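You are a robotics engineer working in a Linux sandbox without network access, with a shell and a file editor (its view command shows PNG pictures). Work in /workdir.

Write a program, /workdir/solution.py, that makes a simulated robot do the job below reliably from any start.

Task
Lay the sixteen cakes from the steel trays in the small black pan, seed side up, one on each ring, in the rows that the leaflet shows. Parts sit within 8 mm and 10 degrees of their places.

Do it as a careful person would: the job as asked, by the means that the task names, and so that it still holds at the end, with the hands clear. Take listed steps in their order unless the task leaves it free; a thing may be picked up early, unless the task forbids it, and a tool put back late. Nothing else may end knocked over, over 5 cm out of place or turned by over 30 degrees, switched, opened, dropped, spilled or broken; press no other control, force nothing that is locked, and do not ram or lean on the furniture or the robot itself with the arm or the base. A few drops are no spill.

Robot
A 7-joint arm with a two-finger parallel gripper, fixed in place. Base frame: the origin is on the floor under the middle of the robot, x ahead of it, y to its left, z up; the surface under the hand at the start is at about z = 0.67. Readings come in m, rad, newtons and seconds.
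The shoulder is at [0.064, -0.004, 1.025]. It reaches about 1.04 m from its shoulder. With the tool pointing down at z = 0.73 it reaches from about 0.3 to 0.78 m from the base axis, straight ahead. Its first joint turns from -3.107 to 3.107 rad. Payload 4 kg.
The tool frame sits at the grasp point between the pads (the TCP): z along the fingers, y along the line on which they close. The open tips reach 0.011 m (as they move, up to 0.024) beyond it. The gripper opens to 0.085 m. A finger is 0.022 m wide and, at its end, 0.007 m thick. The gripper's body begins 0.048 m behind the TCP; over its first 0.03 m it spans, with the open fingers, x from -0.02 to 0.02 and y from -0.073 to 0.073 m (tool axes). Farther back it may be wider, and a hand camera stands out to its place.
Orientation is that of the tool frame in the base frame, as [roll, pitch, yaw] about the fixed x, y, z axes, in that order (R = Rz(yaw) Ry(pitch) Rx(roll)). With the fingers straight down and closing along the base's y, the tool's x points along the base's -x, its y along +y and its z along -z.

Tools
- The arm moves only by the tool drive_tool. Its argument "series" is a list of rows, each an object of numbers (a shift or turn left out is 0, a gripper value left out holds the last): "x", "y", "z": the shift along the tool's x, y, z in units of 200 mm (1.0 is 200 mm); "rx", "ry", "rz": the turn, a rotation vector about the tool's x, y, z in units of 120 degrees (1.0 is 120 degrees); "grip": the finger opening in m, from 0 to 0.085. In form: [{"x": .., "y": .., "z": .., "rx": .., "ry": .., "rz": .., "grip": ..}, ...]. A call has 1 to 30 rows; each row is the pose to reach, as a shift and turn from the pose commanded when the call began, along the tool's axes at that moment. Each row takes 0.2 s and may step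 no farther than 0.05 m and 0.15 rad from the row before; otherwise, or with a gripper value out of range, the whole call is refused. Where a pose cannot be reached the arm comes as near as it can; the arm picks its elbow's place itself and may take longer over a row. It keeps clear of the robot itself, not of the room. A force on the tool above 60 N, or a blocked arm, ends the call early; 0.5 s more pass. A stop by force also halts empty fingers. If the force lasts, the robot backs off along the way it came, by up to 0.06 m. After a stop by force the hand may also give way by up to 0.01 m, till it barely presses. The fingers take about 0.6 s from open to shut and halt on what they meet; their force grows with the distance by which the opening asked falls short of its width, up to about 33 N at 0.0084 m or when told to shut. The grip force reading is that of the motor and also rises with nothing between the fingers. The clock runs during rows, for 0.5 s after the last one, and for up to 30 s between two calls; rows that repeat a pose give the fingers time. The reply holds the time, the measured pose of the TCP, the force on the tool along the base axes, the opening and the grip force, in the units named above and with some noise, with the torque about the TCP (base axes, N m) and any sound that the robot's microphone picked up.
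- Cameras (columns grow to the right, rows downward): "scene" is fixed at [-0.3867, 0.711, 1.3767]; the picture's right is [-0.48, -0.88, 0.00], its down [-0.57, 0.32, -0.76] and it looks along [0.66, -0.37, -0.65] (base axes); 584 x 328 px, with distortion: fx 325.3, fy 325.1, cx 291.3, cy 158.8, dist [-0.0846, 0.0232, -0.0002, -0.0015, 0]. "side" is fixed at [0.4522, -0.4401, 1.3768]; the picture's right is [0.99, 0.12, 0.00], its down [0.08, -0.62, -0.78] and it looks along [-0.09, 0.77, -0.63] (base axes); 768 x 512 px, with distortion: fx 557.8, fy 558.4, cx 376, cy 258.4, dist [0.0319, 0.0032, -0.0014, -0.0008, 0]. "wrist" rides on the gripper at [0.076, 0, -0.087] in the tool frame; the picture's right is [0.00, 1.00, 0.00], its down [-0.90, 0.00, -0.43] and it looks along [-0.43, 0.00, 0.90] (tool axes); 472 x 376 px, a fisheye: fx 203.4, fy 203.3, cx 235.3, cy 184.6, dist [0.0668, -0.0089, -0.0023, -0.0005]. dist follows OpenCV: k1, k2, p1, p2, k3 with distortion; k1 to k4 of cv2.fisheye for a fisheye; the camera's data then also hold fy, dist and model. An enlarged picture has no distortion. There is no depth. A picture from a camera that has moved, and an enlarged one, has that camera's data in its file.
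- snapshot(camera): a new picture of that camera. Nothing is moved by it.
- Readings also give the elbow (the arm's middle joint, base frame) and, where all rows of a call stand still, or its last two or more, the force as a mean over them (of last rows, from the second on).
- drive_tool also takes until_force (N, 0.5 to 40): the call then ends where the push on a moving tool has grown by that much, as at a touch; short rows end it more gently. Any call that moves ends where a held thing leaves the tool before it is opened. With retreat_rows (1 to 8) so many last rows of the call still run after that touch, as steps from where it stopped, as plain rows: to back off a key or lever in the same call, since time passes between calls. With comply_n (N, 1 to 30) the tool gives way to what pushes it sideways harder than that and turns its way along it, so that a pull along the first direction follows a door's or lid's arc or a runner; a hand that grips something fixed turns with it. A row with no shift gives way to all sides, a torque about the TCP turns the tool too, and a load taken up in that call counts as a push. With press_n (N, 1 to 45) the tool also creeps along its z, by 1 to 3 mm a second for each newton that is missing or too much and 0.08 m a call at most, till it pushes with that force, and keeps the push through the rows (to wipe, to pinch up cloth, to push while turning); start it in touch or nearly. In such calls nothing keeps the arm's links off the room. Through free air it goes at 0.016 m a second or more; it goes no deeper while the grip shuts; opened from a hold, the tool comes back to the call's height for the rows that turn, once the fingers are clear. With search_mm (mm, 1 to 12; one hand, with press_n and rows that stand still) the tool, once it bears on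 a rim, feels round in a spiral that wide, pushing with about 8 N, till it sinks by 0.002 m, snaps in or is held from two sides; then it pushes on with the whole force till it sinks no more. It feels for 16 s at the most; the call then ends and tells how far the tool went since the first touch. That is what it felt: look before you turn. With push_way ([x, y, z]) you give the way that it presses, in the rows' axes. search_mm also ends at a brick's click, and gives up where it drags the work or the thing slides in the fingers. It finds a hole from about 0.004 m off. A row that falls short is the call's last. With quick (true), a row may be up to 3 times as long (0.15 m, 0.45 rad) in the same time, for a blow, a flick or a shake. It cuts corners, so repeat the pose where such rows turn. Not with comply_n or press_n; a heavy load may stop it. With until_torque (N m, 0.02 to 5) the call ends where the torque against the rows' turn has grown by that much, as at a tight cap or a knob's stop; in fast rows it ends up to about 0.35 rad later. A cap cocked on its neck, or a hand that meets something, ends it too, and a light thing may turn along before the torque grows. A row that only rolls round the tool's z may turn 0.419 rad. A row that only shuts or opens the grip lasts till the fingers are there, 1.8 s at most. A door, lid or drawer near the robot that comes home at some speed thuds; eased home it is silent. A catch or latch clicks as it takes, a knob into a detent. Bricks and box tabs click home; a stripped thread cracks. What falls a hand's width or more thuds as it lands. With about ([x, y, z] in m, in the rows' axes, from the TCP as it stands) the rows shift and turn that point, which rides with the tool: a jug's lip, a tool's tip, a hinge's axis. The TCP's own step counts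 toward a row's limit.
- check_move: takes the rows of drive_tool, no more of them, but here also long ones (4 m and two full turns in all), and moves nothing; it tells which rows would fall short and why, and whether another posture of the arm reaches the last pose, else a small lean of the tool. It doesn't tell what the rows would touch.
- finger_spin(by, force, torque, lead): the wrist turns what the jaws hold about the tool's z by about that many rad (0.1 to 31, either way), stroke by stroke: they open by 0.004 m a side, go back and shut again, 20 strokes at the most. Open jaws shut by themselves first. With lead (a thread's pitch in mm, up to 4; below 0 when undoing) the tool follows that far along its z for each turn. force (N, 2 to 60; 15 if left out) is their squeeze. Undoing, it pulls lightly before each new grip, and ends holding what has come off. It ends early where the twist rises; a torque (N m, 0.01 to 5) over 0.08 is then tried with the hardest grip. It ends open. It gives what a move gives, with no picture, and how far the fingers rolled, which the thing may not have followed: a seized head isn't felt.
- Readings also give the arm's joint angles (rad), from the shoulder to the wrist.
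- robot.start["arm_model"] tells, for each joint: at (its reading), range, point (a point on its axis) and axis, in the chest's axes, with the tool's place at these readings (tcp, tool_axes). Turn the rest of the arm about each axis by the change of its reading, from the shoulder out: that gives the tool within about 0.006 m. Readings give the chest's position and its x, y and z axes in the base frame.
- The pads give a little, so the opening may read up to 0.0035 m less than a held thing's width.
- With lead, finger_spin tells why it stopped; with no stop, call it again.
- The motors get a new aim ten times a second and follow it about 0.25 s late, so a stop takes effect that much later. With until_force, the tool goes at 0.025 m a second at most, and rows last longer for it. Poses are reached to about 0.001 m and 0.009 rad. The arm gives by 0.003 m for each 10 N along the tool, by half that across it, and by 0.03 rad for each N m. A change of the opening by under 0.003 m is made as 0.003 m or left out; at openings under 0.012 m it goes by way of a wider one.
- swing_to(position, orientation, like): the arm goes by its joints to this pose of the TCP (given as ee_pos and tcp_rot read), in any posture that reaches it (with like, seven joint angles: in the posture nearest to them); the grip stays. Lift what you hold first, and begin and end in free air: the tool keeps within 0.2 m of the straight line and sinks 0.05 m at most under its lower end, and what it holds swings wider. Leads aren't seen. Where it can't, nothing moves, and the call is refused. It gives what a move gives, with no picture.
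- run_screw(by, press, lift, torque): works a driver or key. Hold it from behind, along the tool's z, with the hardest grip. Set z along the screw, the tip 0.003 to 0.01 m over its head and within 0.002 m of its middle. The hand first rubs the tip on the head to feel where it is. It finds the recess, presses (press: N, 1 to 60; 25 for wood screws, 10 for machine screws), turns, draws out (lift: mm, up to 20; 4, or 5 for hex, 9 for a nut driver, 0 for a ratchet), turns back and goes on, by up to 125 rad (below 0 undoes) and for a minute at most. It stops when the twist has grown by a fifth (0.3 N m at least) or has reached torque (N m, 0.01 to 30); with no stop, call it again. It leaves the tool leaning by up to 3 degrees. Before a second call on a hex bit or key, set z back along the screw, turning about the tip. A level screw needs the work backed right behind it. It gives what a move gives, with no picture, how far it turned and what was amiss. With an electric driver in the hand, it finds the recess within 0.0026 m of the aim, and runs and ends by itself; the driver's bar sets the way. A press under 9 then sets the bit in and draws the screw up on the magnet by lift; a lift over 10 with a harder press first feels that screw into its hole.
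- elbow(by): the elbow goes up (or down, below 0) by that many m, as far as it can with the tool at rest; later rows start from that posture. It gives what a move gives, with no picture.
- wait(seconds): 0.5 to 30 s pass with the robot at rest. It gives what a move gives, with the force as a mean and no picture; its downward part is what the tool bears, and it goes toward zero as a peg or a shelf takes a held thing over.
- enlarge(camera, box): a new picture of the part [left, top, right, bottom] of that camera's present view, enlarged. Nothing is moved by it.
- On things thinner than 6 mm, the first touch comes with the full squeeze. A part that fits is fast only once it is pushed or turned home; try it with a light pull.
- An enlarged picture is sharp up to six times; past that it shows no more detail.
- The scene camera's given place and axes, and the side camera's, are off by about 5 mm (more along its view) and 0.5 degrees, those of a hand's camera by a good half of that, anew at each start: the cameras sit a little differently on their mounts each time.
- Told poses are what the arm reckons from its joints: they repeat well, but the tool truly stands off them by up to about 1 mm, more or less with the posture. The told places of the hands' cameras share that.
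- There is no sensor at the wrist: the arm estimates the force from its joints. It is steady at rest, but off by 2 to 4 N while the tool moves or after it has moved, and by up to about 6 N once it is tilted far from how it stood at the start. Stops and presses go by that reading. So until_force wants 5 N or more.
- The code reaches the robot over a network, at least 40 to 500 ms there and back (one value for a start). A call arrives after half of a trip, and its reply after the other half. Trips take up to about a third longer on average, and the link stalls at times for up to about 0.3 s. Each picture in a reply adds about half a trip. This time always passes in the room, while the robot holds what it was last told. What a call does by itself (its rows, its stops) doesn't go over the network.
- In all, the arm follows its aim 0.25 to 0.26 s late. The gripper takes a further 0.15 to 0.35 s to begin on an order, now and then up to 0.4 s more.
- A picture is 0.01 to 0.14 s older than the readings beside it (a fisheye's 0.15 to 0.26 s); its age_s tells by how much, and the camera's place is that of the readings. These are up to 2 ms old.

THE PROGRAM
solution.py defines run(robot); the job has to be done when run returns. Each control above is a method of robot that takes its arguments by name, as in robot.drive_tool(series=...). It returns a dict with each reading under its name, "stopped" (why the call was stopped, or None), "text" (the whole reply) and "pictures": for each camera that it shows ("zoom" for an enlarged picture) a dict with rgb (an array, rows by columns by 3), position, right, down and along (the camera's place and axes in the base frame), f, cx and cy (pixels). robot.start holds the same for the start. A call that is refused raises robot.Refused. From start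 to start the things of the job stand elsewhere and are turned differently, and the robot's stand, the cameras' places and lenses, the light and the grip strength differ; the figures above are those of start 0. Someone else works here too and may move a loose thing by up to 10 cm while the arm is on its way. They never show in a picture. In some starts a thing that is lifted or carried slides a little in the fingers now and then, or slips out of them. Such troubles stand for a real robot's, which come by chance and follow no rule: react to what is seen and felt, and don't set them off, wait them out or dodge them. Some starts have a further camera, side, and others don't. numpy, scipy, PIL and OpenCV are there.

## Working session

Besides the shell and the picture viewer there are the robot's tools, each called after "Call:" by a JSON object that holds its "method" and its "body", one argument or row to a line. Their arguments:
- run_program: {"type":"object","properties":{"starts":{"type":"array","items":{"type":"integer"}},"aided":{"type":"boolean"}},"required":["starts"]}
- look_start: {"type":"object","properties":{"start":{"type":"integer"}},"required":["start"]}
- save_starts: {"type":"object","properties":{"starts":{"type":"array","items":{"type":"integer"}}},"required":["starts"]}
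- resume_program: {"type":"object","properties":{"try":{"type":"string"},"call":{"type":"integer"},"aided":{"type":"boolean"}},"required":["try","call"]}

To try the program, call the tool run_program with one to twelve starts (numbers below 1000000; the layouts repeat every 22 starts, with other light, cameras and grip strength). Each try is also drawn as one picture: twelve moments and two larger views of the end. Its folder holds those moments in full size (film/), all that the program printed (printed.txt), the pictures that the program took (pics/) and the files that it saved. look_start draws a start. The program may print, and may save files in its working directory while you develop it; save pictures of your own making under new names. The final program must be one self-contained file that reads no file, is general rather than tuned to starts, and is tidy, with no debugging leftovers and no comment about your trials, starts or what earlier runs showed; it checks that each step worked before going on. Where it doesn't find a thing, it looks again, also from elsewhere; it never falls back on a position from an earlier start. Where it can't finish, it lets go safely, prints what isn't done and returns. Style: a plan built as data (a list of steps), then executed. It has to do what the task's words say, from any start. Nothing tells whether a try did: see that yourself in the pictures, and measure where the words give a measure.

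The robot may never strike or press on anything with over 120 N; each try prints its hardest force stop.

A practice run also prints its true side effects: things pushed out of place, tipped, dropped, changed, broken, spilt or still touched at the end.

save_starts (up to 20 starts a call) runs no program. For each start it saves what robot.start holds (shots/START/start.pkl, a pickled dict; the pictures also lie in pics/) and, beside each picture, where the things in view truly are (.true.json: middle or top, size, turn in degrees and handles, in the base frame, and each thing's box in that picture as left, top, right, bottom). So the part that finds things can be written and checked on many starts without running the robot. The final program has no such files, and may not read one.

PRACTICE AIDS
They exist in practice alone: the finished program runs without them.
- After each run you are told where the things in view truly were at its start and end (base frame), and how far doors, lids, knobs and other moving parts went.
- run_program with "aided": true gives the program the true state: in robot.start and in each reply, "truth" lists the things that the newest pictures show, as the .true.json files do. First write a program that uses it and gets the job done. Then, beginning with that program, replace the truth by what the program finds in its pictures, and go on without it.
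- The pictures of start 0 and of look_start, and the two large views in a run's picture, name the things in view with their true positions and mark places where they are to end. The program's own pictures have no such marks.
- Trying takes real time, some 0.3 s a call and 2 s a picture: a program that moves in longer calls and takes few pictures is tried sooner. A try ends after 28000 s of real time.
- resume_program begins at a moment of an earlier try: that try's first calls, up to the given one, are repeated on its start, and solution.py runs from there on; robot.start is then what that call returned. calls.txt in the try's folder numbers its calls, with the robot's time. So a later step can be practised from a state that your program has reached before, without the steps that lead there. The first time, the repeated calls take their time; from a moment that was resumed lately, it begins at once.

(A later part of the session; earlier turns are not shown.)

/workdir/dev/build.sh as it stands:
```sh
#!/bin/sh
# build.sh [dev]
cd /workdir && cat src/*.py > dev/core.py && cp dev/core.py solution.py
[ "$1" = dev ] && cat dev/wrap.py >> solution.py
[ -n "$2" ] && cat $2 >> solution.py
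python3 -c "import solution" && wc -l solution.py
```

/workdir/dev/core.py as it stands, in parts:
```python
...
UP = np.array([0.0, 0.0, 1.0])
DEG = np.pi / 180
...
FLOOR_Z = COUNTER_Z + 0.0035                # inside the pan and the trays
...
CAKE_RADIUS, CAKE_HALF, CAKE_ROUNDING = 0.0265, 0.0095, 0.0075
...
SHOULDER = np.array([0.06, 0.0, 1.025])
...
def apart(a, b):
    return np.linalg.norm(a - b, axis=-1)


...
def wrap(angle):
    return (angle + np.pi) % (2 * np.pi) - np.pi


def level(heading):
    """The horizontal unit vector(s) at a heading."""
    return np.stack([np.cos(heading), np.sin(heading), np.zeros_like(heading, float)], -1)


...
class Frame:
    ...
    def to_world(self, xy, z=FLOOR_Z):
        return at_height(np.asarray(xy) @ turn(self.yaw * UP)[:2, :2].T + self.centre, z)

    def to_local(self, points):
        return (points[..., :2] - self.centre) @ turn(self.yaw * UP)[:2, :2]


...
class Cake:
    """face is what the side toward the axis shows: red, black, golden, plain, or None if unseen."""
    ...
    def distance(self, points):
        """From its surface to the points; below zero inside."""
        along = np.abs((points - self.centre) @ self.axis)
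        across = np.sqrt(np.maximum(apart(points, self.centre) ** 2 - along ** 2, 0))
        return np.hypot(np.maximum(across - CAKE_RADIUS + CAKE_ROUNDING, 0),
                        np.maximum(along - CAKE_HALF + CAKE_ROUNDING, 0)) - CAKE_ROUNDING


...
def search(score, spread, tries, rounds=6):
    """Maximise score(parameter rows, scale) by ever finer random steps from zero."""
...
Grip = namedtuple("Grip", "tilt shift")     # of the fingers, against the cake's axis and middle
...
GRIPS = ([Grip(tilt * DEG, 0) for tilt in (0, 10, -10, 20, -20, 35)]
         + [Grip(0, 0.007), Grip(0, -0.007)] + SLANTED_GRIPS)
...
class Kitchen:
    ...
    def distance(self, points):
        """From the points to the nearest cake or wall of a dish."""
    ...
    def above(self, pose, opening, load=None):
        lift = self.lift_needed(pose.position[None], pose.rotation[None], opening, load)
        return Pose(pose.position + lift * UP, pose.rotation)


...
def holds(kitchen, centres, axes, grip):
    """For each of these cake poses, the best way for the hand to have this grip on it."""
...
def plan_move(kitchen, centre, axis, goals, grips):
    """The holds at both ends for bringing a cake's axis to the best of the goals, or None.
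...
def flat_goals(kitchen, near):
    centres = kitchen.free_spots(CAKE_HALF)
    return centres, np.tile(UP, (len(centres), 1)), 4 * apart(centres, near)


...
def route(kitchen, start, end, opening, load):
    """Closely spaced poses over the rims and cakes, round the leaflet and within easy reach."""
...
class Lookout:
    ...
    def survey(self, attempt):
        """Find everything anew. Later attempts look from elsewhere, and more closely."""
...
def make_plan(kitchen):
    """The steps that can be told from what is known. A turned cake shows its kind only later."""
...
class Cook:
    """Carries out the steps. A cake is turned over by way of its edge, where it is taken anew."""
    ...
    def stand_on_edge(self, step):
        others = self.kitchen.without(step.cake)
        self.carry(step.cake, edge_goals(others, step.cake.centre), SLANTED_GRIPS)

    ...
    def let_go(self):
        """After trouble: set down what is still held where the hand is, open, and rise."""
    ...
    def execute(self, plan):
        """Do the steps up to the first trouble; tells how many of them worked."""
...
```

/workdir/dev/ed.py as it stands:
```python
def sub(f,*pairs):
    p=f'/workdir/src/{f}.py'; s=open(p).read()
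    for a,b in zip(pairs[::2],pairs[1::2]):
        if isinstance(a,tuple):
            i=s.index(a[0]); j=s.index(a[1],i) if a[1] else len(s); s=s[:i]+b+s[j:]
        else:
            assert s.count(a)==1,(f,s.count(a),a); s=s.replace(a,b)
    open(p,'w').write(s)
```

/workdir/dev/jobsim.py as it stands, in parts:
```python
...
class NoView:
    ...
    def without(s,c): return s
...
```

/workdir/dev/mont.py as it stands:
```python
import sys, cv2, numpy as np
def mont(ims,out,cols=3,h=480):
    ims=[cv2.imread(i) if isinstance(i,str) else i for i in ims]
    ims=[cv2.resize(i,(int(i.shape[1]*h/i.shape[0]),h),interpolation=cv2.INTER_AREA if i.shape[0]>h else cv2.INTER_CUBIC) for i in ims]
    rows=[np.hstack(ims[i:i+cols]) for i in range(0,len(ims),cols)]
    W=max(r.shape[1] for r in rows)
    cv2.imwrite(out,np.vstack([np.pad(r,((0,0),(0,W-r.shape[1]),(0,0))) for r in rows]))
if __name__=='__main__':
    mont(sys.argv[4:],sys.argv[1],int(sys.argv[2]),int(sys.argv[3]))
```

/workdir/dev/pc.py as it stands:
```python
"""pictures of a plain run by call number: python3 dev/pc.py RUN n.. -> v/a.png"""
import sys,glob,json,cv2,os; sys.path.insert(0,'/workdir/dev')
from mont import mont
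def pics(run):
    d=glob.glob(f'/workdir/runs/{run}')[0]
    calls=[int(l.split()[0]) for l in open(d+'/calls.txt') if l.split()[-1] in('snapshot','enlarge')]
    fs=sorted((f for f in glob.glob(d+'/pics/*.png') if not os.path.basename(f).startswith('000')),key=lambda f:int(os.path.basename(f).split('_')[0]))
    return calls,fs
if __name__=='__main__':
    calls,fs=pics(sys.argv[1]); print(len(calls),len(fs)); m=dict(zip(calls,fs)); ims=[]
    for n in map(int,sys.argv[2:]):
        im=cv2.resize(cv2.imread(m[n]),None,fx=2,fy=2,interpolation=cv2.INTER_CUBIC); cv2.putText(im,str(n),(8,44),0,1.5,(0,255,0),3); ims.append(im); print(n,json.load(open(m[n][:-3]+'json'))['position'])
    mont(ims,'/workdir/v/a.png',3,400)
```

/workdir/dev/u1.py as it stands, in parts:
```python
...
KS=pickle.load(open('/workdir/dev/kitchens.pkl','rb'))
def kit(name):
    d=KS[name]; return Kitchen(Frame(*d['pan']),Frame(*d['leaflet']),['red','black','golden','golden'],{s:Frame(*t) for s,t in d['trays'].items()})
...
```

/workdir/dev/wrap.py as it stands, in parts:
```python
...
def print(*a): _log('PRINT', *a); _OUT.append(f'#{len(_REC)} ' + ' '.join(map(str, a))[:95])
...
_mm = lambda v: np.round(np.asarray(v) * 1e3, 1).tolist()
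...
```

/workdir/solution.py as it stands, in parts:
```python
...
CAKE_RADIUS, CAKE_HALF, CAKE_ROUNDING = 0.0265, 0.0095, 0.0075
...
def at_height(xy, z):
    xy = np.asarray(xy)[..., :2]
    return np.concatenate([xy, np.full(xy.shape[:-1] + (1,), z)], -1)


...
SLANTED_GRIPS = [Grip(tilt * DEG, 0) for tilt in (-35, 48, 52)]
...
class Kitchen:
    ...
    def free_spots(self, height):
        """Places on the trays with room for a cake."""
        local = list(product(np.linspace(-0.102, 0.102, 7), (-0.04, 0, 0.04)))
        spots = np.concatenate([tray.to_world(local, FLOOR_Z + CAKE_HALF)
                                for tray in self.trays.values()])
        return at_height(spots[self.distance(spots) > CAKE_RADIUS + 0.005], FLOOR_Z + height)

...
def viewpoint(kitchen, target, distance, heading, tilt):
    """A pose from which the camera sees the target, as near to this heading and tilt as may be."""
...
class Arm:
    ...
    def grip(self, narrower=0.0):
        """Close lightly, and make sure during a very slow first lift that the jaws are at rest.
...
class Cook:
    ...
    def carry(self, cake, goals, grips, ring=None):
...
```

```bash
cd /workdir/dev && cat > u2.py <<'E'
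from rp import *
import os
rows=[]
for d in sorted(glob.glob('/workdir/runs/02[034]_*')+glob.glob('/workdir/runs/031_*')):
    log=open(d+'/log.txt').read(); n=0
    for line in log.split('\n'):
        if line.startswith('#'): n=int(line.split()[0][1:])
        m=re.search(r'fit_resting (\(.*\))',line)
        if m:
            x=eval(m.group(1))
            if abs(x[3][2])<.1: rows.append((os.path.basename(d),n,np.linalg.norm(x[2]),x[4]))
r=np.array([x[2] for x in rows]); print(len(r),np.histogram(r,[0,1,2,4,6,10,15,20,30,99]))
for x in rows:
    if x[2]>5: print(x)
E
python3 u2.py
cat > u3.py <<'E'
"""edge cakes at rest against the tray walls: is there a way?"""
from u1 import *
from multiprocessing import Pool
RIM=[Grip(t*DEG,0) for t in (90,70,-70)]
def one(a):
    name,seed=a; k=kit(name); rnd=np.random.default_rng(seed); tray=k.trays[rnd.choice([1,-1])]
    c=tray.to_world(rnd.uniform(-1,1,2)*(.102,.04),FLOOR_Z+CAKE_RADIUS); h=rnd.uniform(0,2*np.pi); a=level(h); d=level(h+np.pi/2)
    ang=np.linspace(0,2*np.pi,90)[:,None]; rim=(CAKE_RADIUS-CAKE_ROUNDING)*(np.cos(ang)*d+np.sin(ang)*UP)
    while min(k.distance(c+rim+s*.002*a).min() for s in (1,-1))>CAKE_ROUNDING*.85: c=c+.0005*d
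    g=flat_goals(k,c); res=[plan_move(k,c,s*a,g,GRIPS) is not None for s in (1,-1)]
    rim=[holds(k,c[None],a[None],gr)[0].cost for gr in RIM]+[holds(k,c[None],-a[None],gr)[0].cost for gr in RIM]
    return name,tray.to_local(c),wrap(h-tray.yaw)/DEG,apart(c[:2],SHOULDER[:2]),res,rim
if __name__=='__main__':
    with Pool(2) as P: R=P.map(one,[(n,i*100+j) for i,n in enumerate(KS) for j in range(8)])
    print(len(R),'wanted way',sum(r[4][0] for r in R),'either',sum(any(r[4]) for r in R),'or rim',sum(any(r[4]) or np.isfinite(r[5]).any() for r in R))
    for r in R:
        if not any(r[4]) and not np.isfinite(r[5][:3]).any(): print(r)
E
time python3 u3.py
```

```text
283 (array([ 42, 107,  87,  26,  13,   5,   2,   0,   1]), array([ 0,  1,  2,  4,  6, 10, 15, 20, 30, 99]))
('020_start100', 325, np.float64(12.110326172320876), 'match 0.65')
('020_start100', 355, np.float64(6.228964600958975), 'match 0.55')
('020_start101', 254, np.float64(6.499999999999999), 'match 0.53')
('020_start103', 359, np.float64(5.578530272392541), 'match 0.60')
('020_start105', 291, np.float64(7.026378868236469), 'match 0.63')
('020_start106', 193, np.float64(8.514693182963201), 'match 0.55')
('020_start106', 225, np.float64(5.080354318352215), 'match 0.55')
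('020_start107', 299, np.float64(5.197114584074513), 'match 0.59')
('020_start108', 208, np.float64(6.000833275470999), 'match 0.55')
('023_start111', 235, np.float64(7.224956747275377), 'match 0.60')
('023_start112', 238, np.float64(5.300943312279428), 'match 0.56')
('023_start117', 312, np.float64(13.046455457326331), 'match 0.61')
('023_start119', 219, np.float64(8.602325267042627), 'match 0.67')
('023_start120', 286, np.float64(17.996944185055415), 'match 0.59')
('023_start120', 319, np.float64(5.1478150704935), 'match 0.57')
('023_start121', 231, np.float64(5.727128425310541), 'match 0.69')
('024_start113', 274, np.float64(5.300943312279428), 'match 0.50')
('024_start113', 301, np.float64(6.609841147864296), 'match 0.54')
('024_start117', 271, np.float64(10.51189802081432), 'match 0.60')
('031_start123', 281, np.float64(8.505292469985967), 'match 0.65')
('031_start123', 311, np.float64(12.248265183282081), 'match 0.66')
('031_start124', 309, np.float64(7.4), 'match 0.65')
('031_start126', 213, np.float64(6.661080993352355), 'match 0.53')
('031_start126', 311, np.float64(8.453401682163221), 'match 0.64')
('031_start138', 284, np.float64(36.549418600027), 'match 0.43')
('031_start139', 235, np.float64(6.087692502089769), 'match 0.58')
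('031_start139', 303, np.float64(17.755280904564703), 'match 0.75')
('031_start142', 315, np.float64(14.616429112474771), 'match 0.61')
176 wanted way 4 either 10 or rim 162
('103', array([ 0.128, -0.056]), -99.44945937601392, np.float64(0.7775623683539611), [False, False], [inf, inf, inf, inf, inf, inf])
('103', array([0.128, 0.023]), -83.75448608122298, np.float64(0.7338908732808711), [False, False], [inf, inf, inf, inf, np.float64(5.008223982729684), np.float64(4.7698873336305025)])
('104', array([ 0.128, -0.013]), -83.30953316356302, np.float64(0.7328739630721426), [False, False], [inf, inf, inf, inf, np.float64(4.95498189115202), np.float64(4.790406672379151)])
('105', array([0.132, 0.055]), -44.0804866171907, np.float64(0.755745257721333), [False, False], [inf, inf, inf, inf, np.float64(5.403555915033675), np.float64(3.463055290722663)])
('107', array([ 0.013, -0.074]), -149.7525217739091, np.float64(0.5981577260017085), [False, False], [inf, inf, inf, np.float64(0.674268407519119), np.float64(5.004098223142101), inf])
('107', array([0.091, 0.073]), -14.932339938673845, np.float64(0.7234370353795723), [False, False], [inf, inf, inf, inf, inf, np.float64(5.188087591617302)])
('108', array([-0.042, -0.075]), -141.54766006178653, np.float64(0.603415436356078), [False, False], [inf, inf, inf, np.float64(0.6733759064719499), np.float64(5.051147963461997), inf])
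('108', array([0.04 , 0.072]), -1.714617650455525, np.float64(0.7576414137466057), [False, False], [inf, inf, inf, inf, np.float64(8.245405476306818), np.float64(7.731877458779207)])
('108', array([ 0.129, -0.03 ]), -114.00855833997598, np.float64(0.7433792036707854), [False, False], [inf, inf, inf, inf, inf, inf])
('109', array([ 0.128, -0.014]), -92.67479404955172, np.float64(0.7743333477926919), [False, False], [inf, inf, inf, inf, inf, inf])
('109', array([0.128, 0.03 ]), -75.48070991804754, np.float64(0.7548687898420715), [False, False], [inf, inf, inf, inf, np.float64(5.5128300891464805), np.float64(4.443326760642116)])
('109', array([0.111, 0.074]), -32.83090594144002, np.float64(0.7215555309379764), [False, False], [inf, inf, inf, inf, np.float64(7.025232260869744), np.float64(5.2262443148665)])
('111', array([ 0.032, -0.078]), -124.73062944506391, np.float64(0.7648917559331718), [False, False], [inf, inf, inf, inf, inf, inf])
('112', array([0.131, 0.057]), -48.30945939368429, np.float64(0.7941721312617096), [False, False], [inf, inf, inf, inf, inf, inf])
('113', array([0.134, 0.065]), -34.616650927668665, np.float64(0.8405688661986795), [False, False], [inf, inf, inf, inf, inf, inf])
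('114', array([ 0.128, -0.048]), -98.65205469267072, np.float64(0.7321168493669687), [False, False], [inf, inf, inf, inf, np.float64(5.579710722175409), np.float64(5.465400062970801)])
('115', array([ 0.128, -0.003]), -76.7982191035092, np.float64(0.8087925145508554), [False, False], [inf, inf, inf, inf, np.float64(6.718383119864582), np.float64(6.011626072560546)])
('115', array([0.128, 0.019]), -80.41071172736987, np.float64(0.7947194166488296), [False, False], [inf, inf, inf, inf, np.float64(6.232470573210119), np.float64(5.610971989032511)])
('115', array([ 0.076, -0.075]), -144.83415659070832, np.float64(0.819147974226532), [False, False], [inf, inf, inf, inf, inf, inf])
('115', array([ 0.005, -0.073]), -160.734925621977, np.float64(0.7698905356295271), [False, False], [inf, inf, inf, inf, inf, inf])
('116', array([-0.004,  0.077]), 48.324407367579035, np.float64(0.7347105978831813), [False, False], [inf, inf, inf, inf, inf, np.float64(2.7508022283316853)])
('116', array([ 0.128, -0.055]), -106.09768961062936, np.float64(0.7307897440420571), [False, False], [inf, inf, inf, inf, inf, inf])
('116', array([ 0.007, -0.073]), 158.49617852185128, np.float64(0.6196917690248206), [False, False], [inf, inf, inf, np.float64(1.4196255052035132), inf, inf])
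('117', array([0.091, 0.073]), -26.677158062532786, np.float64(0.783638643830988), [False, False], [inf, inf, inf, inf, inf, inf])
('117', array([0.13 , 0.035]), -53.025863916113906, np.float64(0.7906862977168849), [False, False], [inf, inf, inf, inf, inf, inf])
('118', array([ 0.038, -0.075]), -139.88101530417794, np.float64(0.7809632547533113), [False, False], [inf, inf, inf, inf, inf, inf])
('120', array([0.13 , 0.053]), -52.370824071294955, np.float64(0.7643384953114025), [False, False], [inf, inf, inf, inf, np.float64(5.600781288544998), np.float64(4.068573180268757)])
('121', array([-0.039, -0.074]), -150.451620068756, np.float64(0.45954610473207436), [False, False], [inf, inf, inf, np.float64(0.8328296894865379), np.float64(3.8889149641150764), inf])
('121', array([-0.012, -0.077]), -129.24758980438008, np.float64(0.739132987562198), [False, False], [inf, inf, inf, inf, inf, inf])
('121', array([-0.002, -0.073]), -160.01634574748113, np.float64(0.49384383803186765), [False, False], [inf, inf, inf, np.float64(0.6819509361000581), np.float64(3.887842148447953), inf])
('121', array([0.128, 0.006]), -88.08406047279666, np.float64(0.8166838951900909), [False, False], [inf, inf, inf, inf, inf, inf])
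real	0m5.836s
user	0m10.841s
sys	0m0.152s
```

```bash
cd /workdir/dev && cp ../solution.py final_032.py && python3 jobsim.py 0 0 > /tmp/js_old.txt && cp jobsim.pkl jobsim_032.pkl && python3 - <<'E'
from ed import sub
sub('e_plan',
'''PINCHES = [''','''RIM_GRIPS = [Grip(side * tilt * DEG, 0) for tilt in (90, 70, 110) for side in (1, -1)]
PINCHES = [''',
'''    sin, cos = abs(np.sin(grip.tilt)) + 1e-9, np.cos(grip.tilt)
''','''    sin, cos = np.abs([np.sin(grip.tilt), np.cos(grip.tilt)]) + 1e-9
''',
'''    costs = np.where((skew < 0.1 + 0.45 * axes[:, 2:]) & (rotations[..., 2, 2] < -0.5),
                     4 * skew, np.inf)
''','''    most_skew = 0.55 if grip in RIM_GRIPS else 0.1 + 0.45 * axes[:, 2:]
    costs = np.where((skew < most_skew) & (rotations[..., 2, 2] < -0.5), 4 * skew, np.inf)
''',
('def edge_goals','def viewpoint('),'''def edge_goals(kitchen, near):
    """Ways to stand a cake on a tray so that it can be taken again and laid on its other face.

    Those are better that leave it room to roll.
    """
    spots, ways = kitchen.free_spots(CAKE_RADIUS), level(np.arange(0, 360, 20) * DEG)
    centres, axes = np.repeat(spots, len(ways), 0), np.tile(ways, (len(spots), 1))
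    again = [[hold.cost for hold in holds(kitchen, centres, -axes, grip)] for grip in SLANTED_GRIPS]
    rolled = [centres + roll * np.cross(axes, UP) for roll in (-0.03, 0.03)]
    room = kitchen.distance(at_height(rolled, FLOOR_Z + CAKE_HALF)).min(0) - CAKE_RADIUS
    return centres, axes, (np.min(again, 0) + 6 * apart(centres, near)
                           + 100 * np.maximum(0.012 - room, 0))


''')
sub('h_job',
'''                return self.carry(cake, goals, GRIPS)
            cake.axis''','''                return self.carry(cake, goals, GRIPS)
            with suppress(NoWay):
                self.lift_free(cake)
                return self.carry(cake, goals, GRIPS)
            cake.axis''',
'''    def slide_free(self, cake):''','''    def lift_free(self, cake):
        """Take a standing cake from above and stand it where the fingers can come at a slant."""
        centres, axes, costs = edge_goals(self.kitchen.without(cake), cake.centre)
        self.carry(cake, (centres, -axes, costs), RIM_GRIPS)

    def slide_free(self, cake):''')
E
./build.sh dev && sed -i 's/^RIM=.*/RIM=RIM_GRIPS/; s/r\[5\]\[:3\]/r[5][:6]/' u3.py && python3 u3.py | cut -c1-120 && python3 jobsim.py 0 0 > /tmp/js_new.txt; paste <(cut -c1-70 /tmp/js_old.txt) <(cut -c1-90 /tmp/js_new.txt) | column -t -s$'\t'
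cat > u4.py <<'E'
from u1 import *
for f in ('jobsim_032.pkl','jobsim.pkl'):
    room=[];cost=[];again=[];narrow=0
    for name,log,out,t,z,moves,cpu in pickle.load(open(f,'rb')):
        k=kit(name)
        for m in moves:
            if m and m[0][1][2]>.69: again.append(m[0][0])
            if m and m[1][1][2]>.69:
                c=at_height(m[1][1],FLOOR_Z+CAKE_HALF); y=m[1][2][:,1]; s=np.arange(0,.3,.001)[:,None]
                room.append(min(np.argmax(k.distance(c+g*s*y)<CAKE_RADIUS-.004) for g in (1,-1))); cost.append(m[1][0]); narrow+=m[1][3]<.06
    print(f,len(room),'room',np.percentile(room,[0,5,10,25,50]),'cost',np.percentile(cost,[50,90,100]),'again',np.percentile(again,[50,90,100]),narrow)
E
python3 u4.py
```

```text
1705 solution.py
176 wanted way 4 either 10 or rim 176
jobsim_032.pkl 88 room [27.   27.   32.4  39.75 50.  ] cost [1.136 2.554 4.43 ] again [1.431 3.272 5.164] 0
jobsim.pkl 88 room [27.   36.35 39.   47.75 61.  ] cost [1.082 2.661 4.618] again [1.938 3.501 6.073] 0bash: column: command not found
```

```bash
cd /workdir/dev && paste <(cut -c1-60 /tmp/js_old.txt) <(cut -c1-90 /tmp/js_new.txt)
python3 - <<'E'
s=open('u3.py').read()
s=s.replace("    return name,tray.to_local","""    t=time.process_time(); C,A,X=edge_goals(k,c); m=plan_move(k,c,a,(C,-A,X),RIM_GRIPS); m2=m and plan_move(k,m[1].centre,m[1].axis,flat_goals(k,c),GRIPS)
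    if m2:
        try:
            h,p=m; load=Cake(h.offset,a@h.rotation); route(k,k.above(h.pose,.0495,load),k.above(p.pose,.0495,load),.0495,load); route(k,k.above(p.pose,.066),k.above(m2[0].pose,.066),.066,None)
        except Trouble: print('no route',name); m2=None
    return (m[0].cost,m[1].cost,m2[0].cost,abs(m[0].rotation[2,1]),abs(m[1].rotation[2,1]),time.process_time()-t) if m2 else None
    return name,tray.to_local""")
s=s[:s.index("    print(len(R)")]+"    G=np.array([r for r in R if r]); print(len(R),len(G)); print(np.percentile(G,[50,90,100],axis=0))\n"
open('u5.py','w').write(s)
E
time python3 u5.py
```

```text
100 t 568 cpu 12 z 0.95 min 42  	100 t 564 cpu 9 z 0.95 min 40  
101 t 583 cpu 11 z 0.97 min 51  	101 t 583 cpu 9 z 0.97 min 51  
102 t 567 cpu 11 z 0.93 min 42  	102 t 560 cpu 8 z 0.93 min 42  
103 t 587 cpu 12 z 0.96 min 46  	103 t 587 cpu 9 z 0.96 min 46  
104 t 560 cpu 11 z 0.98 min 39  	104 t 561 cpu 8 z 0.96 min 59  
105 t 561 cpu 10 z 1.00 min 46  	105 t 567 cpu 8 z 0.95 min 46  
106 t 587 cpu 11 z 0.95 min 48  	106 t 580 cpu 8 z 0.95 min 48  
107 t 577 cpu 10 z 0.95 min 101  	107 t 578 cpu 8 z 0.95 min 101  
108 t 589 cpu 11 z 0.96 min 48  	108 t 589 cpu 8 z 0.96 min 48  
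109 t 568 cpu 11 z 0.94 min 43  	109 t 568 cpu 8 z 0.94 min 46  
110 t 584 cpu 12 z 1.01 min 47  	110 t 581 cpu 10 z 0.99 min 47  
111 t 577 cpu 10 z 0.97 min 45  	111 t 577 cpu 8 z 0.97 min 45  
112 t 557 cpu 9 z 0.99 min 55  	112 t 557 cpu 8 z 0.99 min 55  
113 t 559 cpu 8 z 1.00 min 44  	113 t 561 cpu 8 z 0.98 min 44  
114 t 583 cpu 10 z 1.01 min 40  	114 t 583 cpu 10 z 1.01 min 40  
115 t 598 cpu 8 z 0.96 min 45  	115 t 598 cpu 8 z 0.96 min 45  
116 t 587 cpu 8 z 0.99 min 29  	116 t 577 cpu 8 z 0.99 min 29  
117 t 581 cpu 8 z 0.95 min 39  	117 t 570 cpu 8 z 0.93 min 39  
118 t 567 cpu 8 z 0.95 min 56  	118 t 568 cpu 8 z 0.95 min 53  
119 t 576 cpu 10 z 0.97 min 50  	119 t 577 cpu 9 z 0.94 min 42  
120 t 575 cpu 8 z 0.94 min 41  	120 t 575 cpu 8 z 0.94 min 42  
121 t 577 cpu 8 z 0.97 min 44  	121 t 597 cpu 8 z 0.95 min 41  
176 176
[[0.985 0.244 0.266 0.174 0.    0.907]
 [1.676 0.493 1.291 0.342 0.    1.085]
 [2.916 0.74  2.18  0.5   0.    1.334]]
real	1m33.409s
user	2m58.360s
sys	0m0.088s
```

```bash
cd /workdir && dev/build.sh dev && diff dev/final_032.py dev/core.py; ls runs | tail -3
```

```text
1705 solution.py
751a752
> RIM_GRIPS = [Grip(side * tilt * DEG, 0) for tilt in (90, 70, 110) for side in (1, -1)]
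930c931
<     sin, cos = abs(np.sin(grip.tilt)) + 1e-9, np.cos(grip.tilt)
---
>     sin, cos = np.abs([np.sin(grip.tilt), np.cos(grip.tilt)]) + 1e-9
945,946c946,947
<     costs = np.where((skew < 0.1 + 0.45 * axes[:, 2:]) & (rotations[..., 2, 2] < -0.5),
<                      4 * skew, np.inf)
---
>     most_skew = 0.55 if grip in RIM_GRIPS else 0.1 + 0.45 * axes[:, 2:]
>     costs = np.where((skew < most_skew) & (rotations[..., 2, 2] < -0.5), 4 * skew, np.inf)
1008c1009,1012
<     """Ways to stand a cake on a tray so that it can be taken again and laid on its other face."""
---
>     """Ways to stand a cake on a tray so that it can be taken again and laid on its other face.
> 
>     Those are better that leave it room to roll.
>     """
1012c1016,1019
<     return centres, axes, np.min(again, 0) + 6 * apart(centres, near)
---
>     rolled = [centres + roll * np.cross(axes, UP) for roll in (-0.03, 0.03)]
>     room = kitchen.distance(at_height(rolled, FLOOR_Z + CAKE_HALF)).min(0) - CAKE_RADIUS
>     return centres, axes, (np.min(again, 0) + 6 * apart(centres, near)
>                            + 100 * np.maximum(0.012 - room, 0))
1453a1461,1463
>             with suppress(NoWay):
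>                 self.lift_free(cake)
>                 return self.carry(cake, goals, GRIPS)
1472a1483,1487
> 
>     def lift_free(self, cake):
>         """Take a standing cake from above and stand it where the fingers can come at a slant."""
>         centres, axes, costs = edge_goals(self.kitchen.without(cake), cake.centre)
>         self.carry(cake, (centres, -axes, costs), RIM_GRIPS)
032_start141
032_start143
032_start160
```

Call:
{"method": "resume_program", "body": {
  "try": "032_start143",
  "call": 283
}}

```text
start 143: the program ran to its end; ended at 937 s after 249 calls; force stops 0; side effects: none; picture: runs/033_start143/film.png
truly, at the start (base frame, m): red stamped cake middle [0.212, 0.451, 0.683], turned 3.0 degrees; red stamped cake middle [0.657, 0.048, 0.683], turned -165.0 degrees; red stamped cake middle [0.811, 0.068, 0.683], turned -86.0 degrees; red stamped cake middle [0.249, 0.605, 0.683], turned -9.0 degrees; black sesame cake middle [0.713, 0.087, 0.683], turned 149.0 degrees; black sesame cake middle [0.166, 0.403, 0.683], turned -34.0 degrees; black sesame cake middle [0.866, 0.106, 0.683], turned -143.0 degrees; black sesame cake middle [0.202, 0.555, 0.683], turned 158.0 degrees; golden sesame cake middle [0.109, 0.456, 0.683], turned -134.0 degrees; golden sesame cake middle [0.759, 0.028, 0.683], turned -154.0 degrees; golden sesame cake middle [0.304, 0.552, 0.683], turned 14.0 degrees; golden sesame cake middle [0.821, 0.169, 0.683], turned 5.0 degrees; golden sesame cake middle [0.702, -0.015, 0.683], turned -58.0 degrees; golden sesame cake middle [0.156, 0.507, 0.683], turned 99.0 degrees; golden sesame cake middle [0.767, 0.129, 0.683], turned -153.0 degrees; golden sesame cake middle [0.259, 0.504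, 0.683], turned 46.0 degrees
truly, at the end (base frame, m): red stamped cake middle [0.489, 0.38, 0.683], turned 3.0 degrees; red stamped cake middle [0.548, 0.32, 0.683], turned -94.0 degrees; red stamped cake middle [0.608, 0.26, 0.683], turned -36.0 degrees; red stamped cake middle [0.429, 0.439, 0.683], turned -18.0 degrees; black sesame cake middle [0.503, 0.274, 0.683], turned -172.0 degrees; black sesame cake middle [0.382, 0.392, 0.683], turned 124.0 degrees; black sesame cake middle [0.561, 0.214, 0.683], turned 76.0 degrees; black sesame cake middle [0.442, 0.333, 0.683], turned 134.0 degrees; golden sesame cake middle [0.29, 0.298, 0.683], turned -165.0 degrees; golden sesame cake middle [0.468, 0.12, 0.683], turned -64.0 degrees; golden sesame cake middle [0.349, 0.239, 0.683], turned -47.0 degrees; golden sesame cake middle [0.514, 0.167, 0.683], turned 96.0 degrees; golden sesame cake middle [0.409, 0.18, 0.683], turned -68.0 degrees; golden sesame cake middle [0.336, 0.345, 0.683], turned 69.0 degrees; golden sesame cake middle [0.456, 0.227, 0.683], turned -23.0 degrees; golden sesame cake middle [0.396, 0.286, 0.683], turned 7.0 degrees
#246 Done: all sixteen cakes lie on their rings, seed side up. | calls 249 cpu 35
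```

```bash
cd /workdir && grep -n "tilt" runs/033_start143/log.txt | cut -c1-170 | head -8; cat > dev/x10.py <<'E'

def _wall(cook, rnd, cake):
    k = cook.kitchen; o = k.without(cake); ang = np.linspace(0, 2 * np.pi, 90)[:, None]
    tray = min(k.trays.values(), key=lambda t: apart(t.centre, cake.centre[:2]))
    for _ in range(30):
        c = tray.to_world((rnd.uniform(-.03, .102), rnd.uniform(-.04, .04)), FLOOR_Z + CAKE_RADIUS); h = rnd.uniform(0, 2 * np.pi); a = level(h); d = level(h + np.pi / 2)
        rim = (CAKE_RADIUS - CAKE_ROUNDING) * (np.cos(ang) * d + np.sin(ang) * UP)
        while min(o.distance(c + rim + s * .002 * a).min() for s in (1, -1)) > CAKE_ROUNDING + .002: c = c + .0005 * d
        if any(apart(c, x.centre) < .075 for x in o.cakes): continue
        with suppress(NoWay):
            cook.carry(cake, (c[None], a[None], np.zeros(1)), RIM_GRIPS); print('wall', _mm(tray.to_local(cake.centre))); return


_real = _run
_CAP = 1100
def _run(robot):
    cook = Cook(robot); k = cook.kitchen; cook.lookout.survey(0); plan = make_plan(k)
    cook.execute([s for s in plan if s.action == 'lay_on_ring'])
    rnd = np.random.default_rng(int(abs(k.pan.centre[0]) * 1e5)); cook.lookout.survey(0)
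    for s in make_plan(k):
        if s.action == 'stand_on_edge':
            try: cook.stand_on_edge(s); _wall(cook, rnd, s.cake)
            except (Trouble, NoWay) as t: print('mess', t); cook.let_go()
    robot.start = cook.arm.reading; print('mess made'); _real(robot)
E
dev/build.sh dev dev/x10.py
```

```text
96:    plan_move [('0.9', [323.0, 565.4, 700.0], 'tilt 0', 'rel 73', 0.066), ('0.4', [284.1, 525.3, 700.0], 'tilt 0', 'rel 93', 0.066)] 0.3s
113:    plan_move [('0.1', [283.3, 525.5, 700.0], 'tilt -42', 'rel -87', 0.066), ('1.0', [226.1, 580.4, 683.0], 'tilt 48', 'rel 81', 0.066)] 0.2s
130:    plan_move [('0.1', [681.0, 93.4, 683.0], 'tilt 0', 'rel -54', 0.066), ('0.1', [513.3, 166.2, 683.0], 'tilt 0', 'rel 5', 0.066)] 0.1s
154:    plan_move [('0.0', [208.6, 502.4, 683.0], 'tilt 0', 'rel 1', 0.066), ('0.0', [441.1, 331.6, 683.0], 'tilt 0', 'rel 4', 0.066)] 0.1s
171:    plan_move [('0.3', [758.1, 27.6, 683.0], 'tilt -35', 'rel 123', 0.066), ('2.0', [681.8, 67.5, 700.0], 'tilt 55', 'rel -86', 0.066)] 0.1s
193:    plan_move [('0.4', [680.8, 66.8, 700.0], 'tilt -38', 'rel -85', 0.066), ('0.7', [763.3, 128.8, 683.0], 'tilt 52', 'rel 65', 0.066)] 0.4s
278:    plan_move [('0.6', [761.8, 128.5, 683.0], 'tilt -10', 'rel -115', 0.066), ('0.0', [466.5, 119.6, 683.0], 'tilt -10', 'rel -1', 0.066)] 0.1s
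296:    plan_move [('0.8', [226.1, 579.7, 683.0], 'tilt 48', 'rel 81', 0.066), ('0.1', [284.2, 524.4, 700.0], 'tilt -42', 'rel -107', 0.066)] 0.3s
1729 solution.py
```

Call:
{"method": "run_program", "body": {
  "starts": [5,3,21,11],
  "aided": true
}}

```text
start 5: the program ran to its end; ended at 1428 s after 704 calls; force stops 0; side effects: none; picture: runs/034_start5/film.png
truly, at the start (base frame, m): red stamped cake middle [0.227, 0.475, 0.683], turned -3.0 degrees; red stamped cake middle [0.675, 0.037, 0.683], turned -149.0 degrees; red stamped cake middle [0.817, 0.099, 0.683], turned -69.0 degrees; red stamped cake middle [0.279, 0.625, 0.683], turned -14.0 degrees; black sesame cake middle [0.718, 0.09, 0.683], turned 166.0 degrees; black sesame cake middle [0.177, 0.432, 0.683], turned -39.0 degrees; black sesame cake middle [0.859, 0.152, 0.683], turned -127.0 degrees; black sesame cake middle [0.228, 0.58, 0.683], turned 152.0 degrees; golden sesame cake middle [0.125, 0.49, 0.683], turned -139.0 degrees; golden sesame cake middle [0.779, 0.046, 0.683], turned -137.0 degrees; golden sesame cake middle [0.329, 0.567, 0.683], turned 9.0 degrees; golden sesame cake middle [0.798, 0.2, 0.683], turned 21.0 degrees; golden sesame cake middle [0.737, -0.011, 0.683], turned -41.0 degrees; golden sesame cake middle [0.176, 0.537, 0.683], turned 94.0 degrees; golden sesame cake middle [0.758, 0.145, 0.683], turned -136.0 degrees; golden sesame cake middle [0.279, 0.523, 0.683], turned 41.0 degrees
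truly, at the end (base frame, m): red stamped cake middle [0.489, 0.378, 0.683], turned -4.0 degrees; red stamped cake middle [0.549, 0.32, 0.683], turned -79.0 degrees; red stamped cake middle [0.609, 0.26, 0.683], turned -29.0 degrees; red stamped cake middle [0.429, 0.438, 0.683], turned -25.0 degrees; black sesame cake middle [0.502, 0.273, 0.683], turned -175.0 degrees; black sesame cake middle [0.442, 0.332, 0.683], turned 65.0 degrees; black sesame cake middle [0.562, 0.211, 0.683], turned 84.0 degrees; black sesame cake middle [0.383, 0.393, 0.683], turned 167.0 degrees; golden sesame cake middle [0.29, 0.298, 0.683], turned -169.0 degrees; golden sesame cake middle [0.514, 0.167, 0.683], turned -67.0 degrees; golden sesame cake middle [0.35, 0.239, 0.683], turned -132.0 degrees; golden sesame cake middle [0.468, 0.12, 0.683], turned -57.0 degrees; golden sesame cake middle [0.408, 0.179, 0.683], turned -101.0 degrees; golden sesame cake middle [0.337, 0.345, 0.683], turned 63.0 degrees; golden sesame cake middle [0.455, 0.225, 0.683], turned -16.0 degrees; golden sesame cake middle [0.397, 0.285, 0.683], turned 11.0 degrees
#247 wall [-43.0, -69.8]
#276 wall [-124.9, 80.5]
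#309 wall [-131.9, -14.4]
#340 wall [37.5, 69.1]
#340 mess made
#701 Done: all sixteen cakes lie on their rings, seed side up. | calls 704 cpu 92

start 3: the program ran to its end; ended at 1581 s after 712 calls; force stops 0; side effects: none; picture: runs/034_start3/film.png
truly, at the start (base frame, m): red stamped cake middle [0.118, 0.641, 0.683], turned 1.0 degrees; red stamped cake middle [0.543, 0.163, 0.683], turned -144.0 degrees; red stamped cake middle [0.68, 0.238, 0.683], turned -65.0 degrees; red stamped cake middle [0.159, 0.795, 0.683], turned -10.0 degrees; black sesame cake middle [0.581, 0.22, 0.683], turned 171.0 degrees; black sesame cake middle [0.071, 0.594, 0.683], turned -35.0 degrees; black sesame cake middle [0.717, 0.294, 0.683], turned -122.0 degrees; black sesame cake middle [0.111, 0.746, 0.683], turned 156.0 degrees; golden sesame cake middle [0.015, 0.649, 0.683], turned -135.0 degrees; golden sesame cake middle [0.646, 0.181, 0.683], turned -132.0 degrees; golden sesame cake middle [0.213, 0.74, 0.683], turned 13.0 degrees; golden sesame cake middle [0.652, 0.336, 0.683], turned 26.0 degrees; golden sesame cake middle [0.608, 0.121, 0.683], turned -36.0 degrees; golden sesame cake middle [0.063, 0.699, 0.683], turned 98.0 degrees; golden sesame cake middle [0.616, 0.278, 0.683], turned -132.0 degrees; golden sesame cake middle [0.166, 0.693, 0.683], turned 45.0 degrees
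truly, at the end (base frame, m): red stamped cake middle [0.383, 0.555, 0.683], turned -8.0 degrees; red stamped cake middle [0.444, 0.497, 0.683], turned -85.0 degrees; red stamped cake middle [0.503, 0.438, 0.683], turned -15.0 degrees; red stamped cake middle [0.325, 0.614, 0.683], turned -71.0 degrees; black sesame cake middle [0.396, 0.45, 0.683], turned -158.0 degrees; black sesame cake middle [0.278, 0.568, 0.683], turned -173.0 degrees; black sesame cake middle [0.456, 0.391, 0.683], turned -61.0 degrees; black sesame cake middle [0.337, 0.509, 0.683], turned -66.0 degrees; golden sesame cake middle [0.184, 0.475, 0.683], turned -86.0 degrees; golden sesame cake middle [0.409, 0.343, 0.683], turned 159.0 degrees; golden sesame cake middle [0.244, 0.416, 0.683], turned 133.0 degrees; golden sesame cake middle [0.362, 0.296, 0.683], turned 171.0 degrees; golden sesame cake middle [0.303, 0.356, 0.683], turned -5.0 degrees; golden sesame cake middle [0.231, 0.521, 0.683], turned 87.0 degrees; golden sesame cake middle [0.348, 0.402, 0.683], turned -91.0 degrees; golden sesame cake middle [0.29, 0.462, 0.683], turned 24.0 degrees
#84 lay_on_ring failed: there is no cake between the fingers
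#153 wall [-21.6, -69.7]
#188 wall [130.7, -54.3]
#204 mess made
#515 lay_on_ring failed: there is no cake between the fingers
#709 Done: all sixteen cakes lie on their rings, seed side up. | calls 712 cpu 124

start 21: the program ran to its end; ended at 1265 s after 643 calls; force stops 0; side effects: none; picture: runs/034_start21/film.png
truly, at the start (base frame, m): red stamped cake middle [0.235, 0.548, 0.683], turned 1.0 degrees; red stamped cake middle [0.609, 0.05, 0.683], turned -162.0 degrees; red stamped cake middle [0.762, 0.079, 0.683], turned -83.0 degrees; red stamped cake middle [0.278, 0.701, 0.683], turned -11.0 degrees; black sesame cake middle [0.663, 0.093, 0.683], turned 153.0 degrees; black sesame cake middle [0.188, 0.502, 0.683], turned -36.0 degrees; black sesame cake middle [0.815, 0.121, 0.683], turned -140.0 degrees; black sesame cake middle [0.23, 0.653, 0.683], turned 156.0 degrees; golden sesame cake middle [0.133, 0.557, 0.683], turned -136.0 degrees; golden sesame cake middle [0.713, 0.036, 0.683], turned -150.0 degrees; golden sesame cake middle [0.331, 0.646, 0.683], turned 12.0 degrees; golden sesame cake middle [0.766, 0.181, 0.683], turned 8.0 degrees; golden sesame cake middle [0.658, -0.01, 0.683], turned -54.0 degrees; golden sesame cake middle [0.181, 0.607, 0.683], turned 97.0 degrees; golden sesame cake middle [0.714, 0.137, 0.683], turned -149.0 degrees; golden sesame cake middle [0.284, 0.599, 0.683], turned 44.0 degrees
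truly, at the end (base frame, m): red stamped cake middle [0.489, 0.45, 0.683], turned 0.0 degrees; red stamped cake middle [0.549, 0.39, 0.683], turned -93.0 degrees; red stamped cake middle [0.608, 0.331, 0.683], turned -52.0 degrees; red stamped cake middle [0.43, 0.509, 0.683], turned -30.0 degrees; black sesame cake middle [0.503, 0.344, 0.683], turned -178.0 degrees; black sesame cake middle [0.383, 0.463, 0.683], turned 36.0 degrees; black sesame cake middle [0.561, 0.284, 0.683], turned -61.0 degrees; black sesame cake middle [0.443, 0.403, 0.683], turned 124.0 degrees; golden sesame cake middle [0.291, 0.368, 0.683], turned -166.0 degrees; golden sesame cake middle [0.467, 0.19, 0.683], turned -148.0 degrees; golden sesame cake middle [0.349, 0.31, 0.683], turned -120.0 degrees; golden sesame cake middle [0.515, 0.237, 0.683], turned -178.0 degrees; golden sesame cake middle [0.41, 0.251, 0.683], turned -23.0 degrees; golden sesame cake middle [0.337, 0.416, 0.683], turned 77.0 degrees; golden sesame cake middle [0.456, 0.297, 0.683], turned -119.0 degrees; golden sesame cake middle [0.396, 0.356, 0.683], turned 5.0 degrees
#227 wall [-127.0, 7.7]
#253 wall [39.7, 71.0]
#280 wall [-16.0, -72.4]
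#310 wall [130.5, 15.6]
#310 mess made
#640 Done: all sixteen cakes lie on their rings, seed side up. | calls 643 cpu 94

start 11: the program ran to its end; ended at 1566 s after 726 calls; force stops 0; side effects: none; picture: runs/034_start11/film.png
truly, at the start (base frame, m): red stamped cake middle [0.212, 0.451, 0.683], turned 3.0 degrees; red stamped cake middle [0.657, 0.048, 0.683], turned -165.0 degrees; red stamped cake middle [0.811, 0.068, 0.683], turned -86.0 degrees; red stamped cake middle [0.249, 0.605, 0.683], turned -9.0 degrees; black sesame cake middle [0.713, 0.087, 0.683], turned 149.0 degrees; black sesame cake middle [0.166, 0.403, 0.683], turned -34.0 degrees; black sesame cake middle [0.866, 0.106, 0.683], turned -143.0 degrees; black sesame cake middle [0.202, 0.555, 0.683], turned 158.0 degrees; golden sesame cake middle [0.109, 0.456, 0.683], turned -134.0 degrees; golden sesame cake middle [0.759, 0.028, 0.683], turned -154.0 degrees; golden sesame cake middle [0.304, 0.552, 0.683], turned 14.0 degrees; golden sesame cake middle [0.821, 0.169, 0.683], turned 5.0 degrees; golden sesame cake middle [0.702, -0.015, 0.683], turned -58.0 degrees; golden sesame cake middle [0.156, 0.507, 0.683], turned 99.0 degrees; golden sesame cake middle [0.767, 0.129, 0.683], turned -153.0 degrees; golden sesame cake middle [0.259, 0.504, 0.683], turned 46.0 degrees
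truly, at the end (base frame, m): red stamped cake middle [0.489, 0.379, 0.683], turned -1.0 degrees; red stamped cake middle [0.549, 0.32, 0.683], turned -95.0 degrees; red stamped cake middle [0.608, 0.26, 0.683], turned -36.0 degrees; red stamped cake middle [0.43, 0.439, 0.683], turned -19.0 degrees; black sesame cake middle [0.504, 0.273, 0.683], turned 180.0 degrees; black sesame cake middle [0.383, 0.392, 0.683], turned 55.0 degrees; black sesame cake middle [0.561, 0.211, 0.683], turned 74.0 degrees; black sesame cake middle [0.442, 0.333, 0.683], turned -109.0 degrees; golden sesame cake middle [0.395, 0.285, 0.683], turned -173.0 degrees; golden sesame cake middle [0.515, 0.168, 0.683], turned -90.0 degrees; golden sesame cake middle [0.337, 0.345, 0.683], turned -16.0 degrees; golden sesame cake middle [0.468, 0.12, 0.683], turned -64.0 degrees; golden sesame cake middle [0.408, 0.18, 0.683], turned -77.0 degrees; golden sesame cake middle [0.289, 0.299, 0.683], turned 69.0 degrees; golden sesame cake middle [0.455, 0.227, 0.683], turned -23.0 degrees; golden sesame cake middle [0.349, 0.239, 0.683], turned -3.0 degrees
#244 wall [129.2, -17.4]
#271 wall [-35.6, 73.2]
#297 wall [130.9, -41.1]
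#322 wall [-117.4, -4.5]
#322 mess made
#723 Done: all sixteen cakes lie on their rings, seed side up. | calls 726 cpu 126
```

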